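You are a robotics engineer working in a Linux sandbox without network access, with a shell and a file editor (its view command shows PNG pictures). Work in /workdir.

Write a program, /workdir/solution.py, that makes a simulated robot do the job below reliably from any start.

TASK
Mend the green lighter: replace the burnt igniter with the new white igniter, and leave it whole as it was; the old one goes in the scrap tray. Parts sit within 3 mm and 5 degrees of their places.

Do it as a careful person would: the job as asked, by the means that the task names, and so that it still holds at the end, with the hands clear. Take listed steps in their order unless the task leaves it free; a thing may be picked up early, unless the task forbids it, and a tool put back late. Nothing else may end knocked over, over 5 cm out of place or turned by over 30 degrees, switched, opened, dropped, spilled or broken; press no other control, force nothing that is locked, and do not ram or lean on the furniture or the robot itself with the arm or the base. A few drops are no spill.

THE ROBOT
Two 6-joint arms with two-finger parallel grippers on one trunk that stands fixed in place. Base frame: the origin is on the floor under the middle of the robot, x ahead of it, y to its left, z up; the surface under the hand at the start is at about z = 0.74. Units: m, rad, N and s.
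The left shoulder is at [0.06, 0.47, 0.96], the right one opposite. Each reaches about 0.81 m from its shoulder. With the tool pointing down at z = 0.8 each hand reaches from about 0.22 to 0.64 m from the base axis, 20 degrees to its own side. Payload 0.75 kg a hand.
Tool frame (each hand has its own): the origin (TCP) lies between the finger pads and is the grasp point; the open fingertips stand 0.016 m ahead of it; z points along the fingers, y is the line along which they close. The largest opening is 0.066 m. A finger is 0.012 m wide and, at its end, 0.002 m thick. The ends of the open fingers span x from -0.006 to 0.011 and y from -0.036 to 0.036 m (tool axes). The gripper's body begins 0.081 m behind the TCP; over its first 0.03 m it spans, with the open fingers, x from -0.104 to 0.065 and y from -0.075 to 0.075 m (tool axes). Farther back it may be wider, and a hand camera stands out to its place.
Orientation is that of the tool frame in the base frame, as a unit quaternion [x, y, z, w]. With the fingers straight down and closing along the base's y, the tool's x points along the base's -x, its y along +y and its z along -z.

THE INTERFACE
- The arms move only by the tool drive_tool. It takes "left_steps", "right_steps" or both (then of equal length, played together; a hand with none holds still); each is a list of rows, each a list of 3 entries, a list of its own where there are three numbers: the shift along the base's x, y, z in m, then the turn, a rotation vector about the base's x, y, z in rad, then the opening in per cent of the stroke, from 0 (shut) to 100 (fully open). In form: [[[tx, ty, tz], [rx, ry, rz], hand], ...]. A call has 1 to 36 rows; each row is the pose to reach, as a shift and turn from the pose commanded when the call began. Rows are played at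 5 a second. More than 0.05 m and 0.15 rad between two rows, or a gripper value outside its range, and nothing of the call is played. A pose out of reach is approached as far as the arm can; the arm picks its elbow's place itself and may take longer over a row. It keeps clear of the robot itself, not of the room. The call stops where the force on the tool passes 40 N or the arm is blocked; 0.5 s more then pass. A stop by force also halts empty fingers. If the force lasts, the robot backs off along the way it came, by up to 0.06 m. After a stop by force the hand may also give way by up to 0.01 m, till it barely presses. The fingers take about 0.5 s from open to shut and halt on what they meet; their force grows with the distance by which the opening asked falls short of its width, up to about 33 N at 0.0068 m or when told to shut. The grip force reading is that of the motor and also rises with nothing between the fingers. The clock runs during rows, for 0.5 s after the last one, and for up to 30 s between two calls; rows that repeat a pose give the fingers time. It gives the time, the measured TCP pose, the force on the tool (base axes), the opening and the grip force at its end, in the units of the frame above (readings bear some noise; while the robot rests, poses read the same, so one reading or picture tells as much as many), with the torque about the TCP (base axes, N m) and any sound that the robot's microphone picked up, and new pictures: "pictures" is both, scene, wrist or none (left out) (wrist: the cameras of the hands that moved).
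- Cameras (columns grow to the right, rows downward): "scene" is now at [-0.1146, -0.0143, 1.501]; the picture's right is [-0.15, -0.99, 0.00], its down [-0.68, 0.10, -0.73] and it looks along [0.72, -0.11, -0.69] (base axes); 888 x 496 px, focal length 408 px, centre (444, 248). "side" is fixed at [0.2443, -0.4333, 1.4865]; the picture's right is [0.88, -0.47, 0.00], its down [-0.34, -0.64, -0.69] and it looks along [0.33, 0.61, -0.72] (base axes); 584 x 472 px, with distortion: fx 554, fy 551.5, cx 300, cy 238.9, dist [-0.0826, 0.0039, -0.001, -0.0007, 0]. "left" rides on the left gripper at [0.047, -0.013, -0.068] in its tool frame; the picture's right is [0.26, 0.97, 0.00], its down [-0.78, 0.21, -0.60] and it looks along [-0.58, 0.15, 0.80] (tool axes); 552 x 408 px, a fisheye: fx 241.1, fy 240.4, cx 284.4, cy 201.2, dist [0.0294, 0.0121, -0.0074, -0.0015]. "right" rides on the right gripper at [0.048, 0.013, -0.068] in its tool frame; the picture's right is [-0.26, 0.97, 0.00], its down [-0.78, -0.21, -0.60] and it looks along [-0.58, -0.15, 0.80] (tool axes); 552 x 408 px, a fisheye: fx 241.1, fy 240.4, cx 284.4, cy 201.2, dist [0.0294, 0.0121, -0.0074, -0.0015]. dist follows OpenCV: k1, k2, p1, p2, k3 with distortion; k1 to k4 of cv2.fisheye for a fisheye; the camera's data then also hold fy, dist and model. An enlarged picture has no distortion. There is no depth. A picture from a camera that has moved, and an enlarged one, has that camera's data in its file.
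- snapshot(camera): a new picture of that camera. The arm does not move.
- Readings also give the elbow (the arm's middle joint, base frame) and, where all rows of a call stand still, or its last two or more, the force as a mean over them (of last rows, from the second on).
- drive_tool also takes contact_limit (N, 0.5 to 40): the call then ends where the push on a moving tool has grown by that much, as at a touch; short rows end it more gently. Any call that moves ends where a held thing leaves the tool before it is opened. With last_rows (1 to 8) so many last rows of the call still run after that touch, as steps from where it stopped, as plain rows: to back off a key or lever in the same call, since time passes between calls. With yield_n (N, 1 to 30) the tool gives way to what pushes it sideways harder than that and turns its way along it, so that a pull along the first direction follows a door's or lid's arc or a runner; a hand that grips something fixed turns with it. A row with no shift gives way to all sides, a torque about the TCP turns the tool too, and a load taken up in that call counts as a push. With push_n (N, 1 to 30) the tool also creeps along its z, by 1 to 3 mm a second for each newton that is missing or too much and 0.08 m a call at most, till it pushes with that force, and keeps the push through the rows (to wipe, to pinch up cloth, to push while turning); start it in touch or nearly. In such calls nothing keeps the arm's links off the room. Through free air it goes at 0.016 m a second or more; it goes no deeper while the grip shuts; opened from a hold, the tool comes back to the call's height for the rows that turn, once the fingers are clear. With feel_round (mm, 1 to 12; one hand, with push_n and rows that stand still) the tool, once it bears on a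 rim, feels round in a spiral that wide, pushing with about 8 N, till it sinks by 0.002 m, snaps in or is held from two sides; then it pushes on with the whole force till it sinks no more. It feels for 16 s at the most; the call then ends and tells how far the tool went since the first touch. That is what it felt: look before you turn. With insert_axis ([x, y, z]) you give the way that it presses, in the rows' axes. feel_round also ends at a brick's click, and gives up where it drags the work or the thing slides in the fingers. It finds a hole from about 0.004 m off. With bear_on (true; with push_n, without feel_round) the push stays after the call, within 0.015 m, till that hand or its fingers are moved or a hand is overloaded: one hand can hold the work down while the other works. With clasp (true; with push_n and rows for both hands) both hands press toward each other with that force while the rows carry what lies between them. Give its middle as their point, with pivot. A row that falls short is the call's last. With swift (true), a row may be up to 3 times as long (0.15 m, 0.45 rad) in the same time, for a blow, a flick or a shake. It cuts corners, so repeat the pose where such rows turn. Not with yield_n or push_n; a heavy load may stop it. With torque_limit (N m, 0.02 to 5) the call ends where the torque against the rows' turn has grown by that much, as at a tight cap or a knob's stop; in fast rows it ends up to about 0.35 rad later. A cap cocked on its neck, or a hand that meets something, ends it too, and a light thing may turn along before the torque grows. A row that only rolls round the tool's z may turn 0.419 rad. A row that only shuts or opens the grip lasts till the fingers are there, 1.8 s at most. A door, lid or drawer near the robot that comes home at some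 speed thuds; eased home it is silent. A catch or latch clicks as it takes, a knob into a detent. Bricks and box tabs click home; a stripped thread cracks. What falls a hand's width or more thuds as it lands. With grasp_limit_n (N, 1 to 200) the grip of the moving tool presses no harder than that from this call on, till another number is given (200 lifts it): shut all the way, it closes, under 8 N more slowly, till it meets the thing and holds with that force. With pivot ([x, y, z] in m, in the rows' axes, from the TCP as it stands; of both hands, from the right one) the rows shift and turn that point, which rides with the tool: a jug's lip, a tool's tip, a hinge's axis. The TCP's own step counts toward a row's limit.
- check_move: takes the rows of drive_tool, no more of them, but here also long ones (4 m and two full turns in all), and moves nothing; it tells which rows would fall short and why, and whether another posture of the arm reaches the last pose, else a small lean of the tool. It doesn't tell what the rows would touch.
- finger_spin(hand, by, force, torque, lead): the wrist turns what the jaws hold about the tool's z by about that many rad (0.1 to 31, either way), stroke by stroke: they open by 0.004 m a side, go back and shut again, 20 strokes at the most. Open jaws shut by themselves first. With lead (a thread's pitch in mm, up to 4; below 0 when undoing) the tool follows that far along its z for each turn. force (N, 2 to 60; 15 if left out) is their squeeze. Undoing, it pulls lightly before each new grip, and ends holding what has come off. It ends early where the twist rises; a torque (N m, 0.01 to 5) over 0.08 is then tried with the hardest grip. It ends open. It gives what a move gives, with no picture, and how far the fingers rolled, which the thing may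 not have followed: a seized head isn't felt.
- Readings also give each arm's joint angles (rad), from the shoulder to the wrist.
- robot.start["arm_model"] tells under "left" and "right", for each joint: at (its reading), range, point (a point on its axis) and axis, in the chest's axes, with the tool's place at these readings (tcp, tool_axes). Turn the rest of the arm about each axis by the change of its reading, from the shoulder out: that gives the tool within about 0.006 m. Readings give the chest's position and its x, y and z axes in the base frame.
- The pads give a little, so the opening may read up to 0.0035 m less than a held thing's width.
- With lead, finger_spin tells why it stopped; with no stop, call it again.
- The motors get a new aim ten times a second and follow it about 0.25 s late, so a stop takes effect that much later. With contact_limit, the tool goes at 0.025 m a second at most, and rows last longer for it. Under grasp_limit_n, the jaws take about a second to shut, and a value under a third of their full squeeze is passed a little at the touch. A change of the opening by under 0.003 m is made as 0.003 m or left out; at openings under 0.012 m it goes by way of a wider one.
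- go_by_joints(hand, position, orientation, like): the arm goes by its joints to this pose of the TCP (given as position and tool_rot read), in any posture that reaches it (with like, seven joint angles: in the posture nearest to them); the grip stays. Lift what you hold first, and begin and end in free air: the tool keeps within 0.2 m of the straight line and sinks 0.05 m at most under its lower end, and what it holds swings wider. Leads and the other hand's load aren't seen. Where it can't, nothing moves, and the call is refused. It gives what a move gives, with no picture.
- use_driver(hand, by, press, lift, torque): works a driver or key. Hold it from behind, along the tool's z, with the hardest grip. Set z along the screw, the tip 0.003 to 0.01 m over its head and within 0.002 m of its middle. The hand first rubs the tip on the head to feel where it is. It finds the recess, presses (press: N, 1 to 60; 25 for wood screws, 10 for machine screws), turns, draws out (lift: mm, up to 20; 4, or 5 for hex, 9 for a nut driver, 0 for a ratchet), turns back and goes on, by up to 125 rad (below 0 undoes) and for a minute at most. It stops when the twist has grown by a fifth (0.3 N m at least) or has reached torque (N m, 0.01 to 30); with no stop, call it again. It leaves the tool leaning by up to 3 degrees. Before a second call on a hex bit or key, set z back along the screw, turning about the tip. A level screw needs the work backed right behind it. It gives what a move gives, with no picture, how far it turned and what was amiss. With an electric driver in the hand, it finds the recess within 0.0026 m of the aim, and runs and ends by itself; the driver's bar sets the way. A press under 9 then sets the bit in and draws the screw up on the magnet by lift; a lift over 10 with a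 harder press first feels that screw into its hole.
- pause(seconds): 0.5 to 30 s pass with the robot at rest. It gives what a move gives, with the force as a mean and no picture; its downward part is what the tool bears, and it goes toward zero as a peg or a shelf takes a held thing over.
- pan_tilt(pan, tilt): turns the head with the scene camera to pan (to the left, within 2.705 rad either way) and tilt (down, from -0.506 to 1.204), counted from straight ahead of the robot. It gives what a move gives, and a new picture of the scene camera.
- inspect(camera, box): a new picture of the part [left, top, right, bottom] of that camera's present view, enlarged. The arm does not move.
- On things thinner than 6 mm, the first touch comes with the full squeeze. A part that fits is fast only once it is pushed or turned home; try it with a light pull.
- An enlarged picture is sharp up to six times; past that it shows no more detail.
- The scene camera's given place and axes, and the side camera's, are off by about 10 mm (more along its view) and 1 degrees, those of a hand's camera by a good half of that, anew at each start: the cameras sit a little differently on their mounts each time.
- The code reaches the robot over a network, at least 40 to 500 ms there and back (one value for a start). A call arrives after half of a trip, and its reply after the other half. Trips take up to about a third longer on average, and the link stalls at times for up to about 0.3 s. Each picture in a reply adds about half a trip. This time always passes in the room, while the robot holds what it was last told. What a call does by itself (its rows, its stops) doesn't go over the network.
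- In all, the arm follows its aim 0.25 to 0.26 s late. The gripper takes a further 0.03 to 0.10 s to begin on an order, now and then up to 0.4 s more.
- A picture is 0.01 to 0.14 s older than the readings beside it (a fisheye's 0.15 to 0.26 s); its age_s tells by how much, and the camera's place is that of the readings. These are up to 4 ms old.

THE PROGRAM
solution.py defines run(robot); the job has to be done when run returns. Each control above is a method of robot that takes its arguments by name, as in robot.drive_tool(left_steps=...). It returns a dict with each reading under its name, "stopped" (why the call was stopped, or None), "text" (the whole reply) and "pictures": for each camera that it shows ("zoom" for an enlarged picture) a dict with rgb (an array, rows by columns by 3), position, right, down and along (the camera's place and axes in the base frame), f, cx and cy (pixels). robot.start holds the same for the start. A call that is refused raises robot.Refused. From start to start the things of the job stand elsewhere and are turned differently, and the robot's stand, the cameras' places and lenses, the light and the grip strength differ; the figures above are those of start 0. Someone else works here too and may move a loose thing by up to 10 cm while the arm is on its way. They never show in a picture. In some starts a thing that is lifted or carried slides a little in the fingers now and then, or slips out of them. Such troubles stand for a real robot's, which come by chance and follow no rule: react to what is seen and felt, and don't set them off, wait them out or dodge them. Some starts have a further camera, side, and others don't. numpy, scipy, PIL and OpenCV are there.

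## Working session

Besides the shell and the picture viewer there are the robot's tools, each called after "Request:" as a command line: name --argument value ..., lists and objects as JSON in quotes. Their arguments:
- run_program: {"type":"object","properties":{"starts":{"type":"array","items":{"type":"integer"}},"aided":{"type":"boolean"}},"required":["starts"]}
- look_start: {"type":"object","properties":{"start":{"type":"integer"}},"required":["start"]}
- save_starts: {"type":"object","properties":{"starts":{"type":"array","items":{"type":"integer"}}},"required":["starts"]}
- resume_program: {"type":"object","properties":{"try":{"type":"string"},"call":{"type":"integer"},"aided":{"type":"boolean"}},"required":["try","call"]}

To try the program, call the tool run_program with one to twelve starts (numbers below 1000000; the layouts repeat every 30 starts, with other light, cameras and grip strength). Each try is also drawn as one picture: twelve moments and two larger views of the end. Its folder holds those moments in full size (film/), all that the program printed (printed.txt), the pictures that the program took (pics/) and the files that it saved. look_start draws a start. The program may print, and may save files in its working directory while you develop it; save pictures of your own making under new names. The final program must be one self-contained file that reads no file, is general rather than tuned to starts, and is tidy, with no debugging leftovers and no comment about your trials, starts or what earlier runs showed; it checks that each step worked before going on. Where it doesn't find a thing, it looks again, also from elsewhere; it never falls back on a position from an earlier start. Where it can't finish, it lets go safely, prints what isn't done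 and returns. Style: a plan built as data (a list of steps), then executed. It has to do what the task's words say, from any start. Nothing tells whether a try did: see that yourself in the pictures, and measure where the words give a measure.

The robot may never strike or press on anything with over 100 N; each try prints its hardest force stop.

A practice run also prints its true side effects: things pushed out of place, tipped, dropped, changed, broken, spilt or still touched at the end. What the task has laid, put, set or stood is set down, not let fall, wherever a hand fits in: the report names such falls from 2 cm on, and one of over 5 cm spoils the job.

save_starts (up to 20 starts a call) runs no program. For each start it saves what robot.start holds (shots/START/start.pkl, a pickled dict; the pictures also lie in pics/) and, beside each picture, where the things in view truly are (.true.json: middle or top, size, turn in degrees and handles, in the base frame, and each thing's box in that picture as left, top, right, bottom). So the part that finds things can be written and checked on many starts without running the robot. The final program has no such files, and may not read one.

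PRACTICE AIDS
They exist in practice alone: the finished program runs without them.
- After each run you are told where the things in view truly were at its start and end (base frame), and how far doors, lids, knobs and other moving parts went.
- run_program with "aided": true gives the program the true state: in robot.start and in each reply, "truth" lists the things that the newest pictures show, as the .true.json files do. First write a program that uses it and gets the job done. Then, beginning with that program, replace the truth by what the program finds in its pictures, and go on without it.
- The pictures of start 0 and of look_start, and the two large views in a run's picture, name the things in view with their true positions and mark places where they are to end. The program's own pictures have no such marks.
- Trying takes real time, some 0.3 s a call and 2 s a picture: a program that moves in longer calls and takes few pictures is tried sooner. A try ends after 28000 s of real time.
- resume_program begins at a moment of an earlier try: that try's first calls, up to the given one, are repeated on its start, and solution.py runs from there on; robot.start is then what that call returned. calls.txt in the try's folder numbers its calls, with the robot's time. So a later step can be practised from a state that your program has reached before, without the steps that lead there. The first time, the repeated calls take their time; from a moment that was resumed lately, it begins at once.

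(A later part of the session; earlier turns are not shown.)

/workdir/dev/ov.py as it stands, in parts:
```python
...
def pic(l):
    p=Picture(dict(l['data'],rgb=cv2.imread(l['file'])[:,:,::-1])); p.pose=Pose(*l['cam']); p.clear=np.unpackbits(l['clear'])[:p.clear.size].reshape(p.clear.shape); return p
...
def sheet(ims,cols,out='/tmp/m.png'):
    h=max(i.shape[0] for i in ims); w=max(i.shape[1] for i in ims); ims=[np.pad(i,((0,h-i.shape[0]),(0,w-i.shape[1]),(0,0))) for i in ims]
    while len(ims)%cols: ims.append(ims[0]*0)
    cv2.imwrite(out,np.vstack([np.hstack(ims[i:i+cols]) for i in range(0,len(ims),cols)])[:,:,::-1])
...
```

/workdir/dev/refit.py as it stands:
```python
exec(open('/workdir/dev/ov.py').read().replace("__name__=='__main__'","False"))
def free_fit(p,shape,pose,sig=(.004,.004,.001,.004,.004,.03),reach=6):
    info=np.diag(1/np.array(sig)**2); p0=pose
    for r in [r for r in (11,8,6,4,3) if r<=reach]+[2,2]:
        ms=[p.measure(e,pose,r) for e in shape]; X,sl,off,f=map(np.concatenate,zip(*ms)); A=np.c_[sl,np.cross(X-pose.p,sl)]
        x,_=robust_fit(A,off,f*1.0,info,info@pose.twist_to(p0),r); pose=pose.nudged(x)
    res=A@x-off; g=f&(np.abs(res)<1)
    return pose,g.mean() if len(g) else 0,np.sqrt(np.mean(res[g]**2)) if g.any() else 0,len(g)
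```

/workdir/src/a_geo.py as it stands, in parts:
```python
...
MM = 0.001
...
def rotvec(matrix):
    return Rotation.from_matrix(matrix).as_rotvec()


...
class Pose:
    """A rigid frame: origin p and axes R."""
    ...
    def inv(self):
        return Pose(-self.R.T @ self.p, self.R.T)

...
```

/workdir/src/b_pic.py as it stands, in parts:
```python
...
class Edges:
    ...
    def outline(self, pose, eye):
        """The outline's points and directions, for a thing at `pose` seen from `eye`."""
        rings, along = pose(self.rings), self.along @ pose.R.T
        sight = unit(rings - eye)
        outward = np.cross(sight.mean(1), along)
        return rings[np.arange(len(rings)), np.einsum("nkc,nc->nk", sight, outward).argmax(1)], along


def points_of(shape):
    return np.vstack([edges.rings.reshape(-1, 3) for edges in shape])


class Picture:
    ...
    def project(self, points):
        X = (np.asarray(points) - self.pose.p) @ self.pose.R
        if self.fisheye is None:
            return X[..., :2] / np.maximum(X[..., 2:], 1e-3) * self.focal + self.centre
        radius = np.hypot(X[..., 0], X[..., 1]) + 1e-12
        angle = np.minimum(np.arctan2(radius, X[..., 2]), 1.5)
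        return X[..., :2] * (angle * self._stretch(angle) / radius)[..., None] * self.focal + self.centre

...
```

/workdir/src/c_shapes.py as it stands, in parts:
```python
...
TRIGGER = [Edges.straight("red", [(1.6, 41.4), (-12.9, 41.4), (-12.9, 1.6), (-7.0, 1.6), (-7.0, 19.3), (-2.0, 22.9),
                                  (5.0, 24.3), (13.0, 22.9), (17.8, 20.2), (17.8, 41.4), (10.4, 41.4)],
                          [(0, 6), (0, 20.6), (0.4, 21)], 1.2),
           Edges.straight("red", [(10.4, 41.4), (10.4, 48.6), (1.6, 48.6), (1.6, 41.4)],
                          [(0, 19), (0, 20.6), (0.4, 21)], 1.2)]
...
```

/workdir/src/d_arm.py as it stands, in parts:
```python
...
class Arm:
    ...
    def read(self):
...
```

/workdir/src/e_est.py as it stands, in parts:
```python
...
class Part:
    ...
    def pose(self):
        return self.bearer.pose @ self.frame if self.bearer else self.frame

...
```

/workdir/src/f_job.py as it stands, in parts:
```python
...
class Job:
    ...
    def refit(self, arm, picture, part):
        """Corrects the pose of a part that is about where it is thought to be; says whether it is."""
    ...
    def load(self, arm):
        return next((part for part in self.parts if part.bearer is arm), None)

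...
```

```bash
cd /workdir && sed -n '/=== 8/,$p' runs/041_start1/log.txt | cut -c1-220 | head -150
```

```text
=== 8 fit the trigger (call 217)
  #218 t321 L n15 tip[334.7 335.6 909.2] F[8 -3 -2] w21.8  e[-14 -16 17 29 -8 -39] miss [4.7 -4.4 9.2 -1.0 -2.1 -0.2] 
  #219 t324 R n10 tip[295.1 -107.9 825.0] F[-4 -6 2] w66.0  e[-11 31 -7 72 -23 -81] miss [-1.8 -8.7 -12.6 -2.3 0.8 -0.1] 
    fit[108] #220 R board r11 ok 1.00 n26 chi0 d[-0.8 -0.4 -1.3 -0.0 0.1 -0.0] tipd[0.7 0.2 0.6] 
    seek trigger 0.93 [294.5 -90.1 734.0][0.0 0.0 0.0]
    fit[109] #220 R trigger r4 ok 0.73 n91 chi0 d[-0.3 -0.9 0.3 -0.0 0.0 -0.4] tipd[0.2 0.2 -0.3] [294.4 -90.8 734.0][0.0 0.0 -0.4]
  #221 t327 R n4 tip[298.0 -62.4 798.0] F[-4 -6 3] w41.0  e[-11 27 -6 102 -25 -109] miss [0.9 -2.6 -2.5 -0.8 -0.1 -0.3] 
    fit[110] #222 R trigger r4 NO 0.00 n0 chi0 d[0.0 0.0 0.0 0.0 0.0 -0.0] tipd[0.0 0.0 0.0] 
    fit[111] #222 R trigger r11 NO 0.00 n0 chi0 d[0.0 0.0 0.0 0.0 0.0 -0.0] tipd[0.0 0.0 0.0] 
    fit[112] #222 R trigger r24 NO 0.00 n0 chi0 d[0.0 0.0 0.0 0.0 0.0 -0.0] tipd[0.0 0.0 0.0] 
   TRUTH white ign [374 19 755] y-93 t0 | green cas [358 240 746] y-90 t0 | nose coll [352 -166 752] y-1 t90 | scrap tra [485 -135 762] y-90 t0 | green lig [365 -45 749] y-92 t0 | red trigg [305 -9 747] y-88 t0 | gas tan
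!!! TROUBLE the trigger isn't where it should be
=== 8 fit the trigger (call 222)
  #223 t329 R n4 tip[299.9 -96.7 842.9] F[5 7 -3] w66.0  e[-15 -6 11 83 -12 -92] miss [2.9 4.0 5.4 1.2 -0.7 0.1] 
    fit[113] #224 R board r11 ok 0.96 n27 chi0 d[-0.2 0.1 -0.1 -0.0 -0.0 0.0] tipd[0.1 0.0 0.0] 
    seek trigger 0.92 [303.4 -31.6 734.0][0.0 0.0 0.0]
    fit[114] #224 R trigger r4 ok 0.92 n115 chi1 d[1.0 -2.1 -0.7 -0.1 -0.0 1.5] tipd[-0.4 0.6 0.6] [304.0 -33.0 734.0][-0.0 0.0 1.5]
  #225 t333 R n6 tip[303.1 -4.8 793.9] F[-5 -8 2] w41.0  e[-9 25 -12 69 -10 -73] miss [-2.5 -2.8 -6.5 -0.4 0.5 0.2] 
    fit[115] #226 R trigger r4 ok 0.89 n111 chi3 d[-1.3 0.5 1.4 0.1 -0.0 0.2] tipd[0.8 -0.3 -1.4] [303.5 -32.9 734.0][0.0 0.0 1.8]
    fit[116] #226 R board r6 ok 1.00 n24 chi1 d[-0.9 0.1 -0.9 -0.1 0.1 0.1] tipd[0.7 0.2 0.3] 
  #227 t335 R n2 tip[305.8 -3.0 776.0] F[-4 -7 3] w41.0  e[-8 24 -7 86 -26 -90] miss [0.2 -1.4 -0.5 -0.6 0.1 0.0] 
    fit[117] #228 R trigger r4 ok 0.90 n113 chi1 d[0.6 0.5 0.2 0.0 0.0 -0.0] tipd[-0.0 -0.1 -0.2] [304.7 -32.3 734.0][0.0 0.0 1.6]
    fit[118] #228 R board r6 ok 1.00 n19 chi0 d[-0.0 0.1 0.1 -0.0 -0.0 0.0] tipd[-0.0 0.0 -0.0] 
  #229 t336 R n2 tip[306.3 -1.5 763.0] F[3 1 3] w41.0  e[-9 24 2 81 -17 -87] miss [0.0 -0.3 -0.6 0.0 -0.0 -0.1] 
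  #230 t338 R n2 tip[305.6 -1.7 754.3] F[-5 -7 4] w41.0  e[-9 25 -11 81 -21 -89] miss [-0.6 -0.5 -0.2 -0.1 0.1 -0.1] 
  #231 t339 R n2 tip[307.0 -1.6 750.8] F[-3 -7 3] w41.0  e[-9 26 -11 89 -17 -96] miss [0.8 -0.4 0.3 -0.1 -0.2 -0.2] 
    fit[119] #232 R trigger r4 ok 0.86 n108 chi1 d[0.1 -0.2 -0.6 -0.0 -0.0 0.1] tipd[-0.1 0.1 0.5] [304.7 -32.4 734.0][0.0 -0.0 1.7]
    fit[120] #232 R board r6 NO 1.00 n8 chi0 d[0.0 0.0 0.0 -0.0 -0.0 -0.0] tipd[0.0 0.0 0.0] 
  #233 t342 R n5 tip[306.9 -0.5 751.6] F[-2 -3 5] w29.7  e[-9 25 -10 84 -15 -91]
    fit[121] #234 R trigger(held) r4 ok 0.79 n77 chi2 d[0.7 0.8 -0.3 0.9 -0.1 -0.1] tipd[0.0 0.0 0.0] [305.4 -31.6 733.7][0.9 -0.1 1.6]
    fit[122] #234 R board r6 NO 1.00 n9 chi0 d[0.0 0.0 0.0 0.0 -0.0 -0.0] tipd[0.0 0.0 0.0] 
  #235 t343 R n2 tip[307.0 0.3 755.5] F[0 0 -7] w29.7  e[-10 -17 -6 81 -17 -86] miss [0.0 0.8 -0.1 -0.0 0.0 0.1] touch
  #236 t345 R n2 tip[308.4 -0.3 763.2] F[6 8 -6] w29.7  e[-14 -16 2 84 -7 -90] miss [1.4 0.3 -0.4 0.1 -0.3 -0.2] touch
  #237 t346 R n3 tip[307.4 1.7 796.8] F[0 -1 -6] w29.7  e[-13 -20 -2 72 -17 -77] miss [0.5 2.2 -0.1 0.3 0.1 0.2] 
  #238 t348 R n5 tip[367.8 -12.2 841.1] F[-7 -7 1] w29.7  e[-12 18 -9 50 -11 -55] miss [-1.2 1.8 -1.4 0.7 0.3 0.6] 
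    fit[123] #239 R board r11 ok 0.96 n27 chi0 d[0.4 -0.1 0.1 0.0 0.0 -0.1] tipd[-0.2 -0.1 -0.1] 
    seek lighter 0.91 [369.5 -43.4 740.0][0.0 0.0 -1.3]
    fit[124] #239 R lighter r4 ok 1.00 n132 chi2 d[-3.3 0.6 -0.2 -0.0 0.0 -1.7] tipd[0.2 -0.1 0.2] [366.4 -42.8 740.0][-0.0 0.0 -2.8]
  #240 t351 R n3 tip[369.5 -13.3 797.8] F[2 1 4] w29.7  e[-9 24 1 63 -23 -63] miss [-0.9 -1.6 1.4 -0.4 0.0 -0.1] 
    fit[125] #241 R trigger(held) r4 ok 0.74 n72 chi1 d[0.1 -0.1 -0.2 -0.5 -0.3 -0.1] tipd[0.0 0.0 0.0] [365.6 -44.6 780.4][-0.9 -0.3 -3.0]
    fit[126] #241 R lighter r4 ok 1.00 n112 chi0 d[0.0 -0.3 -0.1 0.0 0.0 -0.0] tipd[0.0 0.1 0.1] [366.4 -43.0 740.0][-0.0 0.0 -2.9]
    fit[127] #241 R board r6 ok 1.00 n22 chi0 d[0.2 0.1 0.1 -0.0 -0.0 0.0] tipd[-0.3 0.0 -0.0] 
  #242 t353 R n2 tip[370.4 -13.0 773.7] F[1 2 4] w29.7  e[-11 24 0 63 -20 -66] miss [0.2 -1.0 -0.2 -0.0 0.1 -0.2] 
    fit[128] #243 R trigger(held) r4 ok 0.77 n75 chi1 d[-0.0 -0.0 -0.4 -0.1 -0.1 -0.1] tipd[0.0 0.0 0.0] [366.2 -44.1 755.4][-0.2 0.1 -3.1]
    fit[129] #243 R lighter r4 ok 0.99 n105 chi1 d[0.3 -0.2 -0.5 -0.0 0.0 -0.1] tipd[0.0 0.2 0.5] [366.4 -43.0 740.0][-0.0 -0.0 -3.0]
    fit[130] #243 R board r6 ok 1.00 n19 chi1 d[0.4 0.0 0.1 0.0 0.0 -0.0] tipd[-0.4 -0.0 -0.1] 
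  #244 t354 R n2 tip[369.8 -13.0 766.5] F[1 1 2] w29.7  e[-11 24 -2 66 -19 -71] miss [-0.4 -1.0 -0.8 -0.1 0.1 -0.2] 
  #245 t356 R n2 tip[371.0 -11.8 774.4] F[-1 -2 -6] w29.7  e[-11 -19 -6 64 -17 -68] miss [0.9 0.3 0.1 -0.1 -0.0 -0.1] 
  #246 t357 R n2 tip[370.4 -13.3 766.4] F[2 2 3] w29.7  e[-11 24 -3 68 -13 -69] miss [0.3 -1.2 -0.8 -0.0 -0.2 -0.1] 
  #247 t358 R n2 tip[370.2 -11.5 774.3] F[1 2 -6] w29.7  e[-11 -20 -5 61 -20 -65] miss [0.1 0.6 -0.0 -0.0 0.2 0.0] 
  #248 t360 R n2 tip[368.6 -13.4 766.6] F[3 3 4] w29.7  e[-8 27 -10 62 -10 -68] miss [-1.5 -1.3 -0.7 0.1 -0.0 -0.2] 
  #249 t361 R n2 tip[371.2 -12.2 774.0] F[-1 -1 -6] w29.7  e[-11 -18 -13 59 -10 -62] miss [1.1 -0.2 -0.3 0.1 -0.1 -0.1] 
  #250 t362 R n2 tip[370.7 -11.3 767.9] F[-6 -8 2] w29.7  e[-10 24 -12 71 -13 -77] miss [0.6 0.8 0.6 -0.0 -0.3 -0.1] 
  #251 t364 R n2 tip[371.0 -10.1 776.1] F[2 3 -5] w29.7  e[-15 -16 -10 66 -7 -70] miss [0.9 1.9 1.8 0.2 -0.5 0.0] 
  #252 t365 R n2 tip[370.7 -12.3 765.0] F[2 3 5] w29.7  e[-13 30 -4 71 -14 -73] miss [0.6 -0.3 2.4 0.1 -0.3 0.0] touch
  #253 t366 R n2 tip[371.5 -11.1 762.8] F[-6 -8 7] w29.7  e[-13 28 -9 70 -17 -74] miss [1.4 0.9 2.8 0.2 -0.2 0.0] touch
  #254 t367 R n2 tip[372.0 -10.7 762.7] F[2 0 10] w29.7  e[-8 33 1 72 -17 -77] miss [1.9 1.4 5.4 0.3 -0.4 -0.1] touch
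  #255 t368 R n2 tip[371.3 -12.0 764.8] F[5 4 -7] w29.7  e[-9 -19 0 73 -13 -77] miss [-0.7 -1.3 -1.9 -0.5 0.1 -0.1] touch
  #256 t370 R n2 tip[372.4 -9.6 775.1] F[0 0 -6] w29.7  e[-13 -19 -8 72 -13 -74] miss [0.3 1.1 0.4 0.1 0.2 -0.4] touch
  #257 t371 R n2 tip[372.6 -9.7 796.8] F[-1 -1 -5] w29.7  e[-12 -21 -8 58 -12 -62] miss [0.6 1.0 -0.7 0.2 0.1 0.0] 
  #258 t372 R n2 tip[371.5 -11.3 798.2] F[7 9 -5] w29.7  e[-8 -20 5 61 -11 -58] miss [1.4 0.8 0.9 0.1 -0.3 0.3] 
    fit[131] #259 R trigger(held) r4 ok 0.81 n79 chi0 d[-0.0 -0.1 0.0 -0.1 0.0 -0.1] tipd[0.0 0.0 0.0] [367.7 -42.4 779.8][-0.0 -0.3 -2.7]
    fit[132] #259 R lighter r4 ok 1.00 n115 chi2 d[1.5 0.7 -0.1 0.0 -0.1 0.1] tipd[-0.1 -0.1 0.1] [367.4 -42.5 740.0][-0.0 -0.0 -2.9]
    fit[133] #259 R board r6 ok 1.00 n22 chi1 d[-0.4 -0.0 -0.3 -0.0 0.1 0.0] tipd[0.3 0.1 0.1] 
  #260 t374 R n3 tip[370.8 -13.9 772.3] F[-4 -4 2] w29.7  e[-11 23 -8 62 -11 -63] miss [-0.9 -2.5 -2.1 -0.2 0.2 -0.1] 
    fit[134] #261 R trigger(held) r4 ok 0.79 n77 chi0 d[-0.0 -0.1 -0.0 -0.2 0.1 -0.0] tipd[0.0 0.0 0.0] [366.7 -45.1 754.0][-0.4 0.2 -3.0]
    fit[135] #261 R lighter r4 ok 0.99 n104 chi0 d[0.2 -0.1 -0.0 -0.0 0.0 -0.0] tipd[-0.0 0.0 0.0] [367.9 -42.5 740.0][-0.0 -0.0 -2.9]
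    fit[136] #261 R board r6 ok 1.00 n18 chi0 d[0.3 0.0 0.1 0.0 0.0 -0.0] tipd[-0.3 -0.0 -0.0] 
  #262 t376 R n2 tip[370.7 -12.7 767.2] F[-6 -8 4] w29.7  e[-8 24 -13 71 -20 -74] miss [-1.0 -1.3 -0.3 -0.4 0.2 -0.1] 
  #263 t377 R n2 tip[372.9 -9.8 775.6] F[-1 -1 -5] w29.7  e[-13 -21 -5 73 -13 -72] miss [1.2 1.6 1.1 0.2 0.0 -0.4] 
  #264 t379 R n2 tip[371.5 -12.6 766.9] F[-3 -3 2] w29.7  e[-12 25 -7 65 -9 -71] miss [-0.2 -1.2 -0.6 0.0 -0.1 -0.2] 
  #265 t380 R n2 tip[372.1 -11.7 775.2] F[-1 0 -6] w29.7  e[-12 -17 -12 65 -11 -68] miss [0.4 -0.2 0.7 -0.0 -0.1 0.0] 
  #266 t381 R n2 tip[371.7 -11.4 768.4] F[-4 -5 3] w29.7  e[-11 24 -11 64 -20 -68] miss [0.0 0.1 1.0 0.0 0.1 0.1] 
  #267 t382 R n2 tip[371.6 -11.7 763.8] F[2 0 3] w29.7  e[-7 27 -4 64 -15 -67] miss [-0.1 -0.2 1.0 0.1 -0.0 0.1] touch
  #268 t384 R n2 tip[371.9 -11.2 763.0] F[-6 -8 5] w29.7  e[-8 29 -11 69 -20 -75] miss [0.3 0.3 2.9 0.0 -0.0 -0.0] touch
  #269 t385 R n2 tip[372.4 -10.4 763.0] F[-6 -8 10] w29.7  e[-8 33 -9 71 -24 -80] miss [0.7 1.0 5.5 0.2 -0.1 -0.1] touch
  #270 t386 R n2 tip[373.3 -8.7 769.0] F[4 5 -6] w29.7  e[-10 -16 -8 64 -7 -67] miss [1.0 1.7 2.0 0.3 -0.4 -0.0] touch
  #271 t388 R n2 tip[373.2 -10.7 775.8] F[0 1 -5] w29.7  e[-11 -17 -7 63 -13 -66] miss [0.8 -0.3 0.8 0.0 -0.0 -0.0] touch
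  #272 t389 R n2 tip[372.9 -9.5 798.1] F[0 0 -6] w29.7  e[-9 -20 -6 65 -15 -70] miss [0.5 1.0 0.4 -0.0 -0.0 0.0] 
  #273 t390 R n2 tip[372.0 -10.0 798.5] F[3 4 -4] w29.7  e[-14 -19 3 64 -15 -68] miss [0.4 1.5 1.0 0.3 -0.2 0.2] 
    fit[137] #274 R trigger(held) r4 ok 0.74 n73 chi0 d[-0.0 0.0 0.1 -0.0 0.0 -0.0] tipd[0.0 0.0 0.0] [368.1 -41.0 779.9][0.2 -0.1 -2.8]
    fit[138] #274 R lighter r4 ok 1.00 n116 chi3 d[1.1 1.4 -0.1 0.0 -0.1 0.2] tipd[-0.1 -0.2 0.1] [368.6 -41.3 740.0][-0.0 -0.0 -2.7]
    fit[139] #274 R board r6 ok 1.00 n22 chi2 d[-0.7 -0.0 -0.5 -0.0 0.1 0.0] tipd[0.5 0.1 0.1] 
  #275 t392 R n3 tip[372.2 -11.3 773.4] F[2 2 2] w29.7  e[-12 24 -4 61 -11 -63] miss [-0.8 -1.1 -0.9 0.0 -0.0 0.1] 
    fit[140] #276 R trigger(held) r4 ok 0.80 n78 chi0 d[-0.0 -0.1 -0.1 -0.1 0.1 -0.0] tipd[0.0 0.0 0.0] [368.4 -42.4 754.9][-0.1 0.1 -2.7]
    fit[141] #276 R lighter r4 ok 0.99 n106 chi0 d[0.1 -0.2 0.2 -0.0 -0.0 -0.2] tipd[-0.0 0.0 -0.2] [369.2 -41.5 740.0][-0.0 -0.0 -3.0]
    fit[142] #276 R board r6 ok 1.00 n18 chi0 d[0.3 -0.1 0.0 0.0 0.0 -0.0] tipd[-0.2 -0.0 -0.0] 
  #277 t394 R n2 tip[373.3 -11.7 766.0] F[-3 -3 4] w29.7  e[-12 22 -10 70 -15 -72] miss [0.2 -1.2 -1.5 -0.3 -0.0 -0.1] 
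  #278 t395 R n2 tip[374.0 -10.9 774.6] F[0 1 -5] w29.7  e[-13 -19 -9 69 -9 -68] miss [1.0 -0.4 0.1 -0.1 -0.3 -0.0] 
  #279 t396 R n2 tip[374.2 -9.9 769.1] F[-1 -2 2] w29.7  e[-12 25 -10 69 -11 -69] miss [1.1 0.5 1.6 0.2 -0.3 -0.0] 
  #280 t398 R n2 tip[373.3 -10.3 774.6] F[0 1 -5] w29.7  e[-12 -20 -5 67 -14 -66] miss [0.3 0.1 0.1 -0.1 0.1 0.1] 
  #281 t399 R n2 tip[372.0 -11.3 766.5] F[1 3 3] w29.7  e[-12 23 -3 62 -15 -69] miss [-1.0 -0.9 -1.0 0.0 0.4 -0.2] 
  #282 t400 R n2 tip[374.1 -11.4 774.8] F[-1 0 -5] w29.7  e[-7 -16 -15 67 -5 -70] miss [1.0 -1.0 0.3 0.0 -0.2 -0.3] 
  #283 t401 R n2 tip[373.5 -9.8 768.7] F[-2 -3 3] w29.7  e[-7 26 -13 62 -10 -60] miss [0.5 0.7 1.2 0.3 -0.2 0.2] 
  #284 t402 R n2 tip[371.9 -9.9 774.5] F[2 1 -5] w29.7  e[-9 -18 -11 61 -12 -60] miss [-1.1 0.5 -0.0 -0.0 0.1 0.3] 
  #285 t404 R n2 tip[372.7 -11.9 765.0] F[-1 0 6] w29.7  e[-12 32 -6 69 -18 -73] miss [-0.4 -1.5 2.2 -0.2 0.1 -0.2] touch
  #286 t405 R n2 tip[373.0 -10.7 763.2] F[-5 -8 6] w29.7  e[-8 31 -11 71 -21 -78] miss [-0.0 -0.3 3.1 -0.1 0.2 -0.3] touch
  #287 t406 R n2 tip[373.7 -9.9 762.8] F[-7 -9 10] w29.7  e[-8 34 -8 73 -24 -81] miss [0.6 0.5 5.3 0.0 0.1 -0.4] touch
  #288 t408 R n2 tip[372.4 -10.5 765.6] F[4 4 -5] w29.7  e[-9 -20 -6 67 -17 -70] miss [-1.3 -0.6 -1.1 -0.4 0.3 -0.0] touch
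  #289 t409 R n2 tip[373.6 -10.2 773.5] F[0 2 -6] w29.7  e[-12 -21 -5 62 -11 -59] miss [-0.1 -0.3 -1.2 -0.1 0.1 0.2] touch
  #290 t410 R n2 tip[374.3 -9.8 796.7] F[-1 -1 -6] w29.7  e[-12 -23 -2 66 -19 -64] miss [0.6 0.1 -0.8 -0.3 0.2 0.1] 
  #291 t411 R n2 tip[373.6 -9.5 798.9] F[8 9 -3] w29.7  e[-9 -20 8 71 -21 -76] miss [0.5 0.9 1.4 0.0 0.0 -0.3] 
    fit[143] #292 R trigger(held) r4 ok 0.79 n77 chi0 d[-0.0 -0.0 0.0 -0.1 0.1 -0.0] tipd[0.0 0.0 0.0] [369.4 -40.6 780.5][-0.1 0.1 -3.2]
    fit[144] #292 R lighter r4 ok 1.00 n118 chi1 d[-0.9 -0.0 -0.0 0.0 0.0 -0.3] tipd[0.1 0.0 0.0] [368.3 -41.5 740.0][-0.0 -0.0 -3.2]
    fit[145] #292 R board r6 ok 1.00 n22 chi0 d[-0.1 0.0 -0.1 -0.0 0.0 0.0] tipd[0.1 0.0 0.0] 
  #293 t413 R n3 tip[371.5 -11.5 774.2] F[2 1 3] w29.7  e[-8 25 -5 63 -14 -66] miss [-1.0 -1.1 -0.3 0.1 0.1 -0.1] 
    fit[146] #294 R trigger(held) r4 ok 0.79 n77 chi0 d[-0.0 -0.1 0.0 -0.4 0.0 -0.0] tipd[0.0 0.0 0.0] [367.3 -42.7 755.7][-0.3 0.1 -3.3]
    fit[147] #294 R lighter r4 ok 0.99 n106 chi0 d[0.3 -0.3 0.2 -0.0 0.0 -0.1] tipd[-0.1 0.0 -0.2] [368.6 -41.7 740.0][-0.0 -0.0 -3.3]
    fit[148] #294 R board r6 ok 1.00 n18 chi1 d[0.4 0.0 0.2 0.0 -0.0 -0.0] tipd[-0.4 -0.0 -0.1] 
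  #295 t415 R n2 tip[371.1 -12.4 766.1] F[-5 -7 3] w29.7  e[-12 22 -11 68 -23 -76] miss [-1.3 -1.7 -1.6 -0.4 0.4 -0.2] 
  #296 t416 R n2 tip[374.2 -10.4 775.8] F[-1 0 -6] w29.7  e[-11 -18 -10 63 -9 -66] miss [1.8 0.3 1.1 0.3 -0.3 -0.2] 
  #297 t418 R n2 tip[373.5 -10.9 768.1] F[-3 -3 3] w29.7  e[-8 24 -10 72 -14 -79] miss [1.0 -0.2 0.4 -0.0 -0.2 -0.3] 
  #298 t419 R n2 tip[373.1 -9.9 775.6] F[0 0 -6] w29.7  e[-8 -17 -9 66 -9 -64] miss [0.7 0.8 1.0 0.2 -0.4 0.2] 
  #299 t420 R n2 tip[372.2 -9.9 768.9] F[-2 -3 3] w29.7  e[-10 26 -9 72 -16 -75] miss [-0.2 0.8 1.2 0.0 -0.1 0.1] 
  #300 t422 R n2 tip[371.4 -11.3 762.9] F[1 2 4] w29.7  e[-12 27 -6 62 -12 -73] miss [-1.0 -0.6 -0.1 0.1 0.3 -0.3] touch
  #301 t423 R n2 tip[372.2 -11.2 762.8] F[-6 -7 6] w29.7  e[-12 32 -16 64 -14 -77] miss [-0.3 -0.5 2.4 0.2 0.1 -0.3] touch
  #302 t424 R n2 tip[373.5 -10.5 762.7] F[-6 -9 9] w29.7  e[-12 36 -14 72 -15 -82] miss [1.0 0.2 5.0 0.3 -0.2 -0.4] touch
  #303 t425 R n2 tip[374.0 -10.3 767.6] F[-2 0 -6] w29.7  e[-12 -16 -12 70 -12 -74] miss [0.6 0.1 0.9 0.0 -0.1 -0.1] touch
  #304 t426 R n2 tip[374.6 -10.1 774.7] F[-1 -1 -6] w29.7  e[-12 -19 -9 69 -11 -71] miss [1.1 0.3 -0.0 0.0 -0.1 -0.1] touch
  #305 t428 R n2 tip[374.0 -10.7 797.1] F[0 -1 -5] w29.7  e[-12 -19 -11 67 -7 -69] miss [0.5 -0.2 -0.8 0.0 -0.1 -0.1] 
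  #306 t429 R n2 tip[372.4 -9.5 799.8] F[-2 -1 -5] w29.7  e[-7 -17 -8 58 -13 -62] miss [-0.0 1.2 2.1 0.3 0.0 0.3] 
    fit[149] #307 R trigger(held) r4 ok 0.79 n77 chi0 d[-0.0 -0.1 0.1 -0.1 0.0 -0.0] tipd[0.0 0.0 0.0] [368.4 -40.6 781.0][0.2 0.1 -3.0]
    fit[150] #307 R lighter r4 ok 0.99 n119 chi5 d[1.7 -0.0 0.0 0.0 -0.1 0.8] tipd[-0.2 -0.0 -0.0] [369.7 -41.8 739.9][-0.0 -0.0 -2.6]
    fit[151] #307 R board r6 ok 1.00 n23 chi2 d[-0.6 -0.1 -0.5 -0.0 0.1 0.0] tipd[0.5 0.1 0.1] 
  #308 t431 R n3 tip[372.5 -10.9 773.5] F[2 2 4] w29.7  e[-13 24 -3 65 -15 -73] miss [-1.5 -0.4 -1.1 -0.1 0.3 -0.2] 
    fit[152] #309 R trigger(held) r4 ok 0.79 n77 chi0 d[-0.0 -0.1 0.1 -0.4 0.0 -0.0] tipd[0.0 0.0 0.0] [368.5 -42.3 755.0][-0.5 0.3 -2.8]
    fit[153] #309 R lighter r4 ok 0.99 n104 chi1 d[0.3 0.7 0.3 0.0 -0.0 -0.2] tipd[-0.1 -0.1 -0.4] [370.4 -41.2 739.9][-0.0 -0.0 -2.7]
    fit[154] #309 R board r6 ok 1.00 n19 chi0 d[0.3 -0.0 0.1 0.0 0.0 -0.0] tipd[-0.3 -0.0 -0.0] 
  #310 t433 R n2 tip[374.8 -11.1 767.1] F[0 1 4] w29.7  e[-13 25 -7 76 -9 -80] miss [0.8 -1.1 -0.7 -0.2 -0.3 -0.2] 
  #311 t434 R n2 tip[373.8 -9.4 774.6] F[-1 0 -6] w29.7  e[-12 -18 -13 63 -5 -61] miss [-0.2 0.6 -0.2 0.3 0.1 -0.0] 
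  #312 t435 R n2 tip[373.6 -10.1 767.2] F[-3 -2 4] w29.7  e[-8 23 -12 62 -13 -71] miss [-0.5 -0.0 -0.6 0.1 0.3 -0.2] 
  #313 t436 R n2 tip[373.8 -9.9 763.4] F[-2 -4 4] w29.7  e[-8 24 -12 64 -13 -72] miss [-0.2 0.2 0.3 0.1 0.2 -0.2] touch
  #314 t438 R n2 tip[374.0 -10.3 762.4] F[-6 -7 6] w29.7  e[-8 28 -11 68 -17 -75] miss [-0.0 -0.2 2.0 -0.0 0.1 -0.0] touch
  #315 t439 R n2 tip[374.6 -8.3 762.4] F[-3 -4 7] w29.7  e[-8 31 -10 62 -15 -65] miss [0.5 1.8 4.6 0.5 -0.2 0.2] touch
  #316 t440 R n2 tip[375.1 -7.0 767.7] F[2 3 -6] w29.7  e[-9 -17 -9 66 -4 -69] miss [0.6 1.3 1.3 0.2 -0.3 -0.0] touch
  #317 t441 R n2 tip[375.2 -7.7 774.6] F[0 1 -6] w29.7  e[-12 -19 -8 61 -6 -59] miss [0.6 0.6 0.3 0.2 -0.2 0.2] touch
  #318 t443 R n2 tip[375.0 -7.4 798.6] F[-1 -1 -6] w29.7  e[-8 -20 -8 66 -9 -69] miss [0.4 0.9 0.5 0.1 -0.0 -0.0] 
   TRUTH white ign [379 22 755] y-92 t0 | green cas [358 240 746] y-90 t0 | nose coll [356 -165 752] y-2 t90 | scrap tra [485 -135 762] y-90 t0 | green lig [370 -42 749] y-92 t0 | red trigg [374 -16 792] y-92 t7 | gas ta
!!! TROUBLE the trigger doesn't go into its seat
  #319 t444 R n5 tip[298.0 -57.4 802.9] F[7 8 -4] w29.7  e[-11 -11 10 101 -21 -112] miss [1.9 1.3 5.1 -0.2 -0.3 -0.4] 
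  #320 t446 R n3 tip[296.1 -60.8 764.2] F[2 2 4] w29.7  e[-15 29 3 103 -13 -114] miss [0.0 -2.1 -2.6 -0.3 -0.1 -0.2] 
  #321 t447 R n2 tip[298.4 -59.7 757.4] F[-4 -4 3] w29.7  e[-15 30 -9 111 -3 -124] miss [2.2 -1.0 -0.4 -0.1 -0.5 -0.5] 
  #322 t449 R n2 tip[297.9 -59.1 755.3] F[-4 -7 11] w29.7  e[-13 41 -11 115 0 -130] miss [1.8 -0.4 4.0 0.2 -0.3 -0.4] touch
  #323 t451 R n5 tip[297.9 -58.7 755.4] F[-1 0 1] w40.7  e[-13 40 -10 111 0 -129]
  #324 t452 R n2 tip[299.4 -57.9 769.7] F[-1 -1 -6] w40.7  e[-13 -9 -6 118 -7 -123] miss [1.5 0.8 2.3 0.0 -0.4 0.2] touch
  #325 t454 R n2 tip[297.8 -57.7 795.7] F[-1 1 -6] w40.7  e[-11 -8 -4 90 -11 -96] miss [-0.1 1.1 2.7 0.4 0.0 0.4] 
  #326 t457 R n12 tip[333.7 -290.0 912.3] F[1 2 -6] w40.7  e[-17 8 3 40 -11 -58] miss [3.7 10.0 12.3 2.9 -1.8 0.9] 
```

```bash
cd /workdir && python3 dev/ov.py 041_start1 2 2.5 134 140 57 59 && echo ok
```

```text
ok
```

View /tmp/m.png

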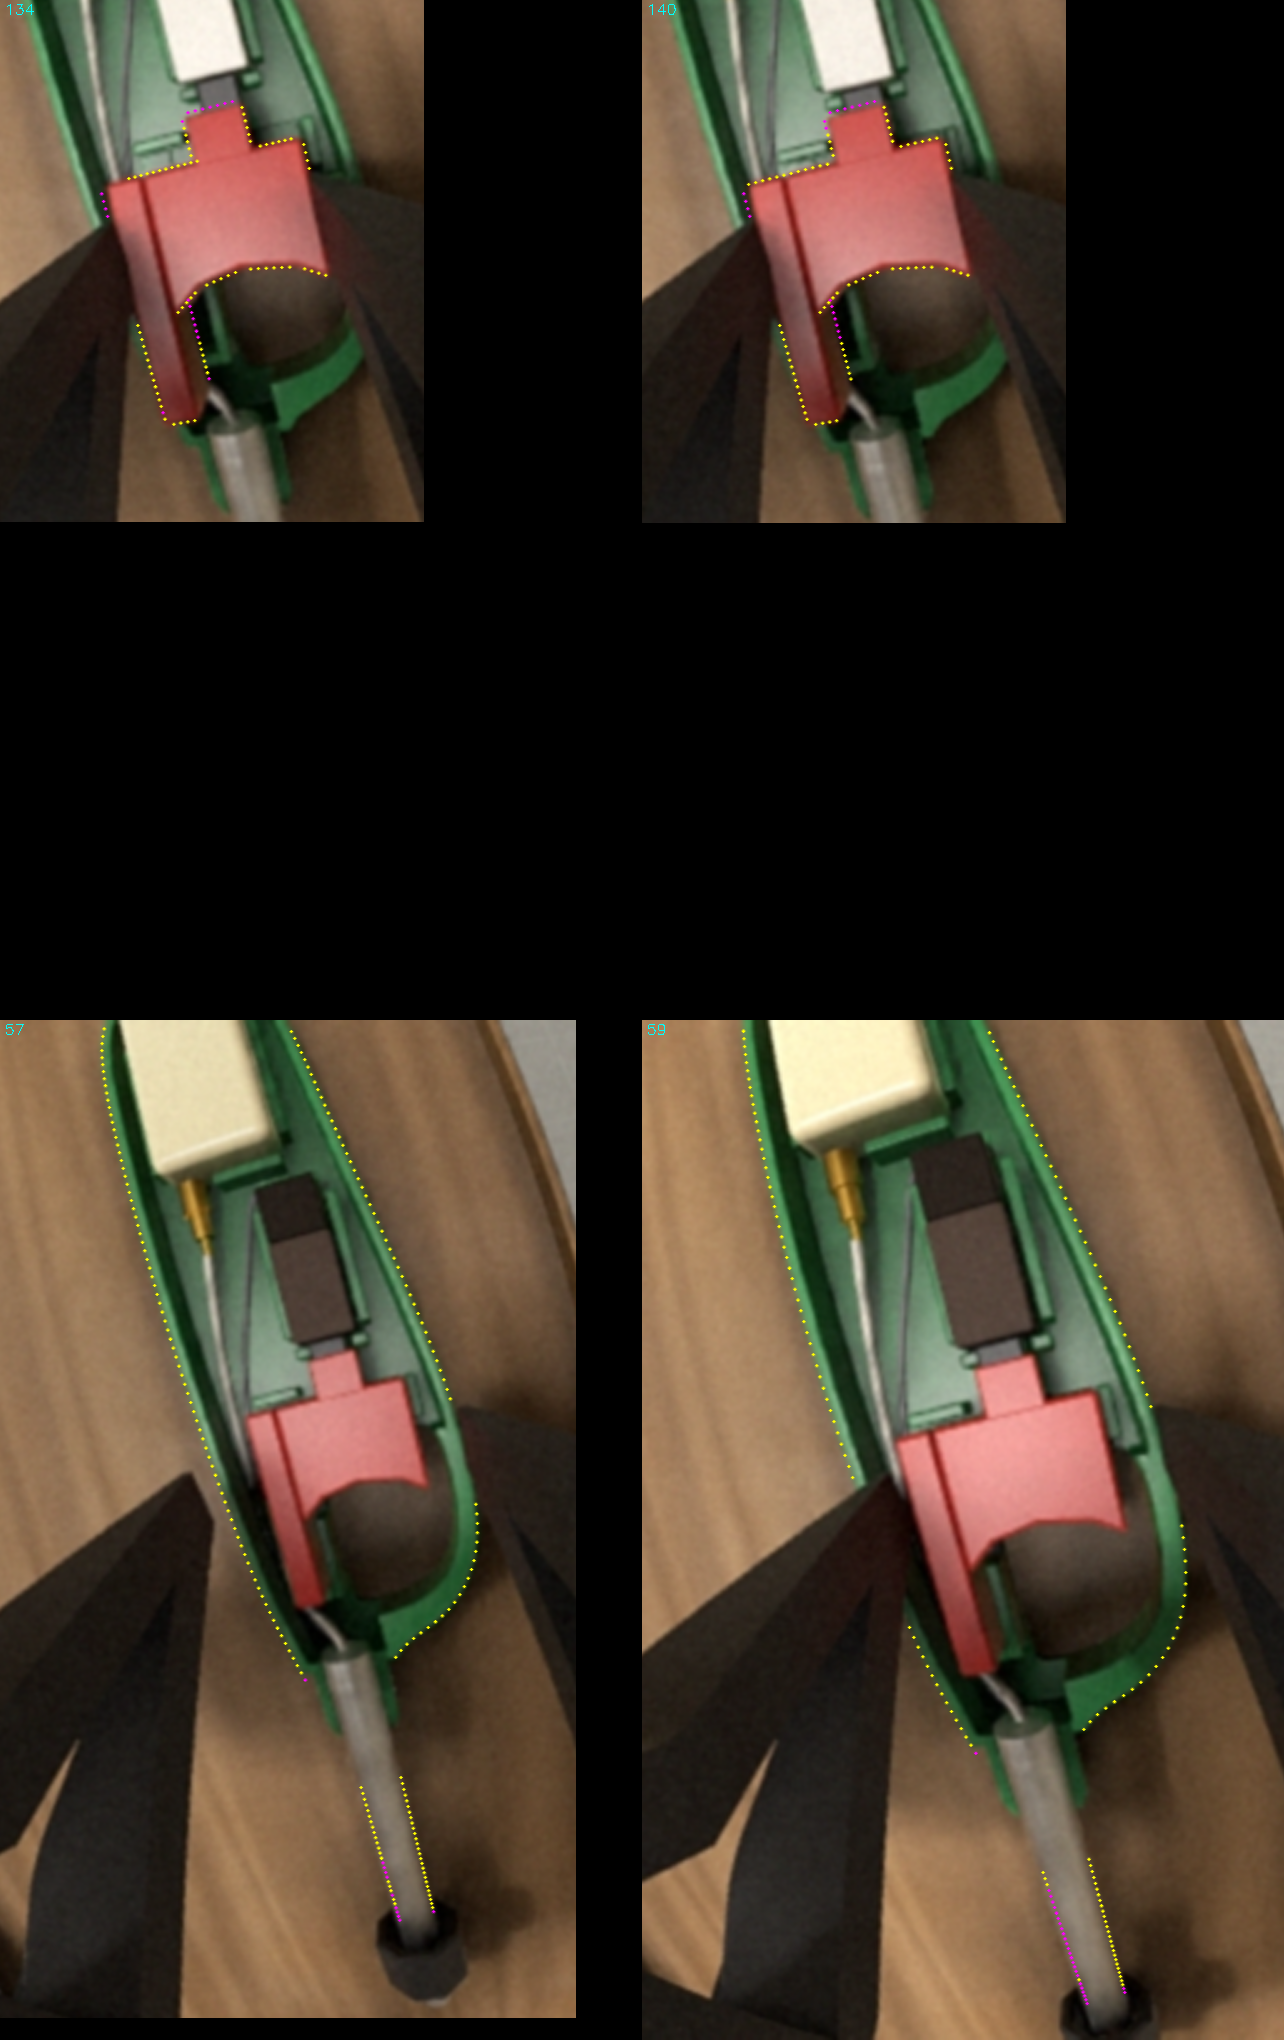

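```bash
cd /workdir && cat > /tmp/a.py <<'E'
exec(open('dev/refit.py').read())
for run in ('041_start1','041_start0'):
    L=load(run)
    for i,l in enumerate(L):
        if l['part']=='trigger':
            t=[v for k,v in l['truth'].items() if 'trigg' in k][0]; P=Pose(*l['pose'])
            print(i,l['n'],np.round(np.array(t['centre'])*1e3,1),t['yaw'],t['tilt'],'est',np.round(P(np.array([2.45,25.1,13.5])*MM)*1e3,1),np.round(np.degrees(rotvec(P.R)),1))
print(t)
E
python3 /tmp/a.py
```

```text
63 136 [368. -19. 754.] -92.0 0 est [368.  -15.2 754.8] [ 1.   0.4 -3. ]
65 141 [297. -68. 796.] -90.0 1 est [297.  -64.6 797.2] [ 0.3 -0.7 -0.5]
67 148 [296. -66. 747.] -90.0 0 est [296.5 -63.8 747.5] [ 0.  -0.  -0.4]
109 220 [296. -66. 747.] -90.0 0 est [297.  -65.7 747.5] [ 0.   0.  -0.4]
110 222 [305.  -9. 747.] -88.0 0 est [297.  -65.7 747.5] [ 0.   0.  -0.4]
111 222 [305.  -9. 747.] -88.0 0 est [297.  -65.7 747.5] [ 0.   0.  -0.4]
112 222 [305.  -9. 747.] -88.0 0 est [297.  -65.7 747.5] [ 0.   0.  -0.4]
114 224 [305.  -9. 747.] -88.0 0 est [305.7  -7.8 747.5] [-0.   0.   1.5]
115 226 [305.  -9. 747.] -88.0 0 est [305.2  -7.7 747.5] [0.  0.  1.8]
117 228 [305.  -9. 747.] -88.0 0 est [306.4  -7.1 747.5] [0.  0.  1.6]
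119 232 [305.  -9. 747.] -88.0 0 est [306.4  -7.3 747.5] [ 0.  -0.   1.7]
121 234 [306.  -8. 748.] -88.0 0 est [307.1  -6.7 747.6] [ 0.9 -0.1  1.6]
125 241 [368. -21. 790.] -93.0 2 est [369.3 -19.4 793.6] [-0.9 -0.3 -3. ]
128 243 [369. -21. 766.] -93.0 1 est [370.1 -19.1 768.9] [-0.2  0.1 -3.1]
131 259 [371. -20. 791.] -92.0 7 est [371.3 -17.4 793.3] [-0.  -0.3 -2.7]
134 261 [369. -23. 765.] -92.0 7 est [370.5 -20.1 767.3] [-0.4  0.2 -3. ]
137 274 [372. -19. 791.] -92.0 7 est [371.8 -16.1 793.6] [ 0.2 -0.1 -2.8]
140 276 [371. -20. 766.] -92.0 7 est [372.  -17.4 768.4] [-0.1  0.1 -2.7]
143 292 [373. -18. 792.] -93.0 7 est [373.3 -15.6 793.9] [-0.1  0.1 -3.2]
146 294 [370. -20. 767.] -93.0 7 est [371.2 -17.7 769. ] [-0.3  0.1 -3.3]
149 307 [372. -18. 793.] -92.0 7 est [372.2 -15.7 794.6] [ 0.2  0.1 -3. ]
152 309 [371. -21. 765.] -92.0 7 est [372.2 -17.2 768.3] [-0.5  0.3 -2.8]
61 131 [367. -15. 754.] -93.0 0 est [362.4 -14.  754.3] [ 0.4 -0.1 -3.8]
63 136 [300. -65. 797.] -89.0 0 est [295.4 -63.8 797.8] [ 0.6 -0.8 -0.5]
65 143 [300. -67. 747.] -89.0 0 est [295.3 -66.3 747.5] [ 0.  -0.  -0.2]
99 200 [300. -67. 747.] -89.0 0 est [295.7 -66.6 747.5] [ 0.  -0.  -0.1]
100 202 [300. -67. 747.] -89.0 0 est [295.8 -66.3 747.5] [ 0.  -0.  -0.3]
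102 204 [246. -15. 747.] -90.0 0 est [295.9 -66.3 747.5] [ 0.  -0.  -0.2]
103 204 [246. -15. 747.] -90.0 0 est [295.9 -66.3 747.5] [ 0.  -0.  -0.2]
104 204 [246. -15. 747.] -90.0 0 est [295.9 -66.3 747.5] [ 0.  -0.  -0.2]
106 209 [246. -15. 747.] -90.0 0 est [241.8 -14.1 747.5] [-0.   0.  -0.5]
107 211 [246. -15. 747.] -90.0 0 est [241.8 -14.3 747.5] [ 0. -0. -1.]
109 213 [246. -15. 747.] -90.0 0 est [241.8 -14.4 747.5] [ 0.  -0.  -1.1]
111 217 [246. -15. 747.] -90.0 0 est [242.  -14.3 747.5] [ 0.  -0.  -1.1]
113 221 [246. -15. 747.] -90.0 0 est [241.9 -14.8 747.5] [ 0.  -0.  -0.9]
115 225 [246. -15. 747.] -90.0 0 est [241.9 -14.7 747.5] [ 0.  -0.  -0.8]
117 229 [246. -15. 747.] -90.0 0 est [241.9 -14.6 747.5] [ 0.   0.  -0.9]
{'name': 'red trigger', 'centre': [0.246, -0.015, 0.747], 'size': [0.047, 0.031, 0.015], 'yaw': -90.0, 'tilt': 0, 'foot_top_z': [0.74, 0.755]}
```

```bash
cd /workdir && cat > /tmp/a.py <<'E'
exec(open('dev/refit.py').read())
ims=[]
for run,idx in (('041_start1',(67,114,115,117,119,121)),('041_start0',(65,100,106))):
    L=load(run)
    for i in idx:
        l=L[i]; p=pic(l); p.rgb=cv2.imread(l['file'])[:,:,::-1].astype(np.float32); P=Pose(*l['pose'])
        uv=p.project(P(points_of(TRIGGER))); c=(uv.min(0)+uv.max(0))/2; r=np.ptp(uv,axis=0).max()*0.65; s=300/r
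        M=np.array([[s,0,300-s*c[0]],[0,s,300-s*c[1]]]); im=cv2.warpAffine(p.rgb,M,(600,600),flags=cv2.INTER_CUBIC).clip(0,255).astype(np.uint8)
        for e in TRIGGER:
            X,_=e.outline(P,p.pose.p)
            for u in p.project(X): cv2.circle(im,tuple(np.round((M@np.r_[u,1])*8).astype(int).tolist()),8,(255,255,0),-1,cv2.LINE_AA,3)
        cv2.putText(im,'%d eye %s'%(i,np.round(P.inv()(p.pose.p)*1e3)),(4,14),0,0.5,(0,255,255),1); ims.append(im)
sheet(ims,3)
E
python3 /tmp/a.py
```

```text
(no output)
```

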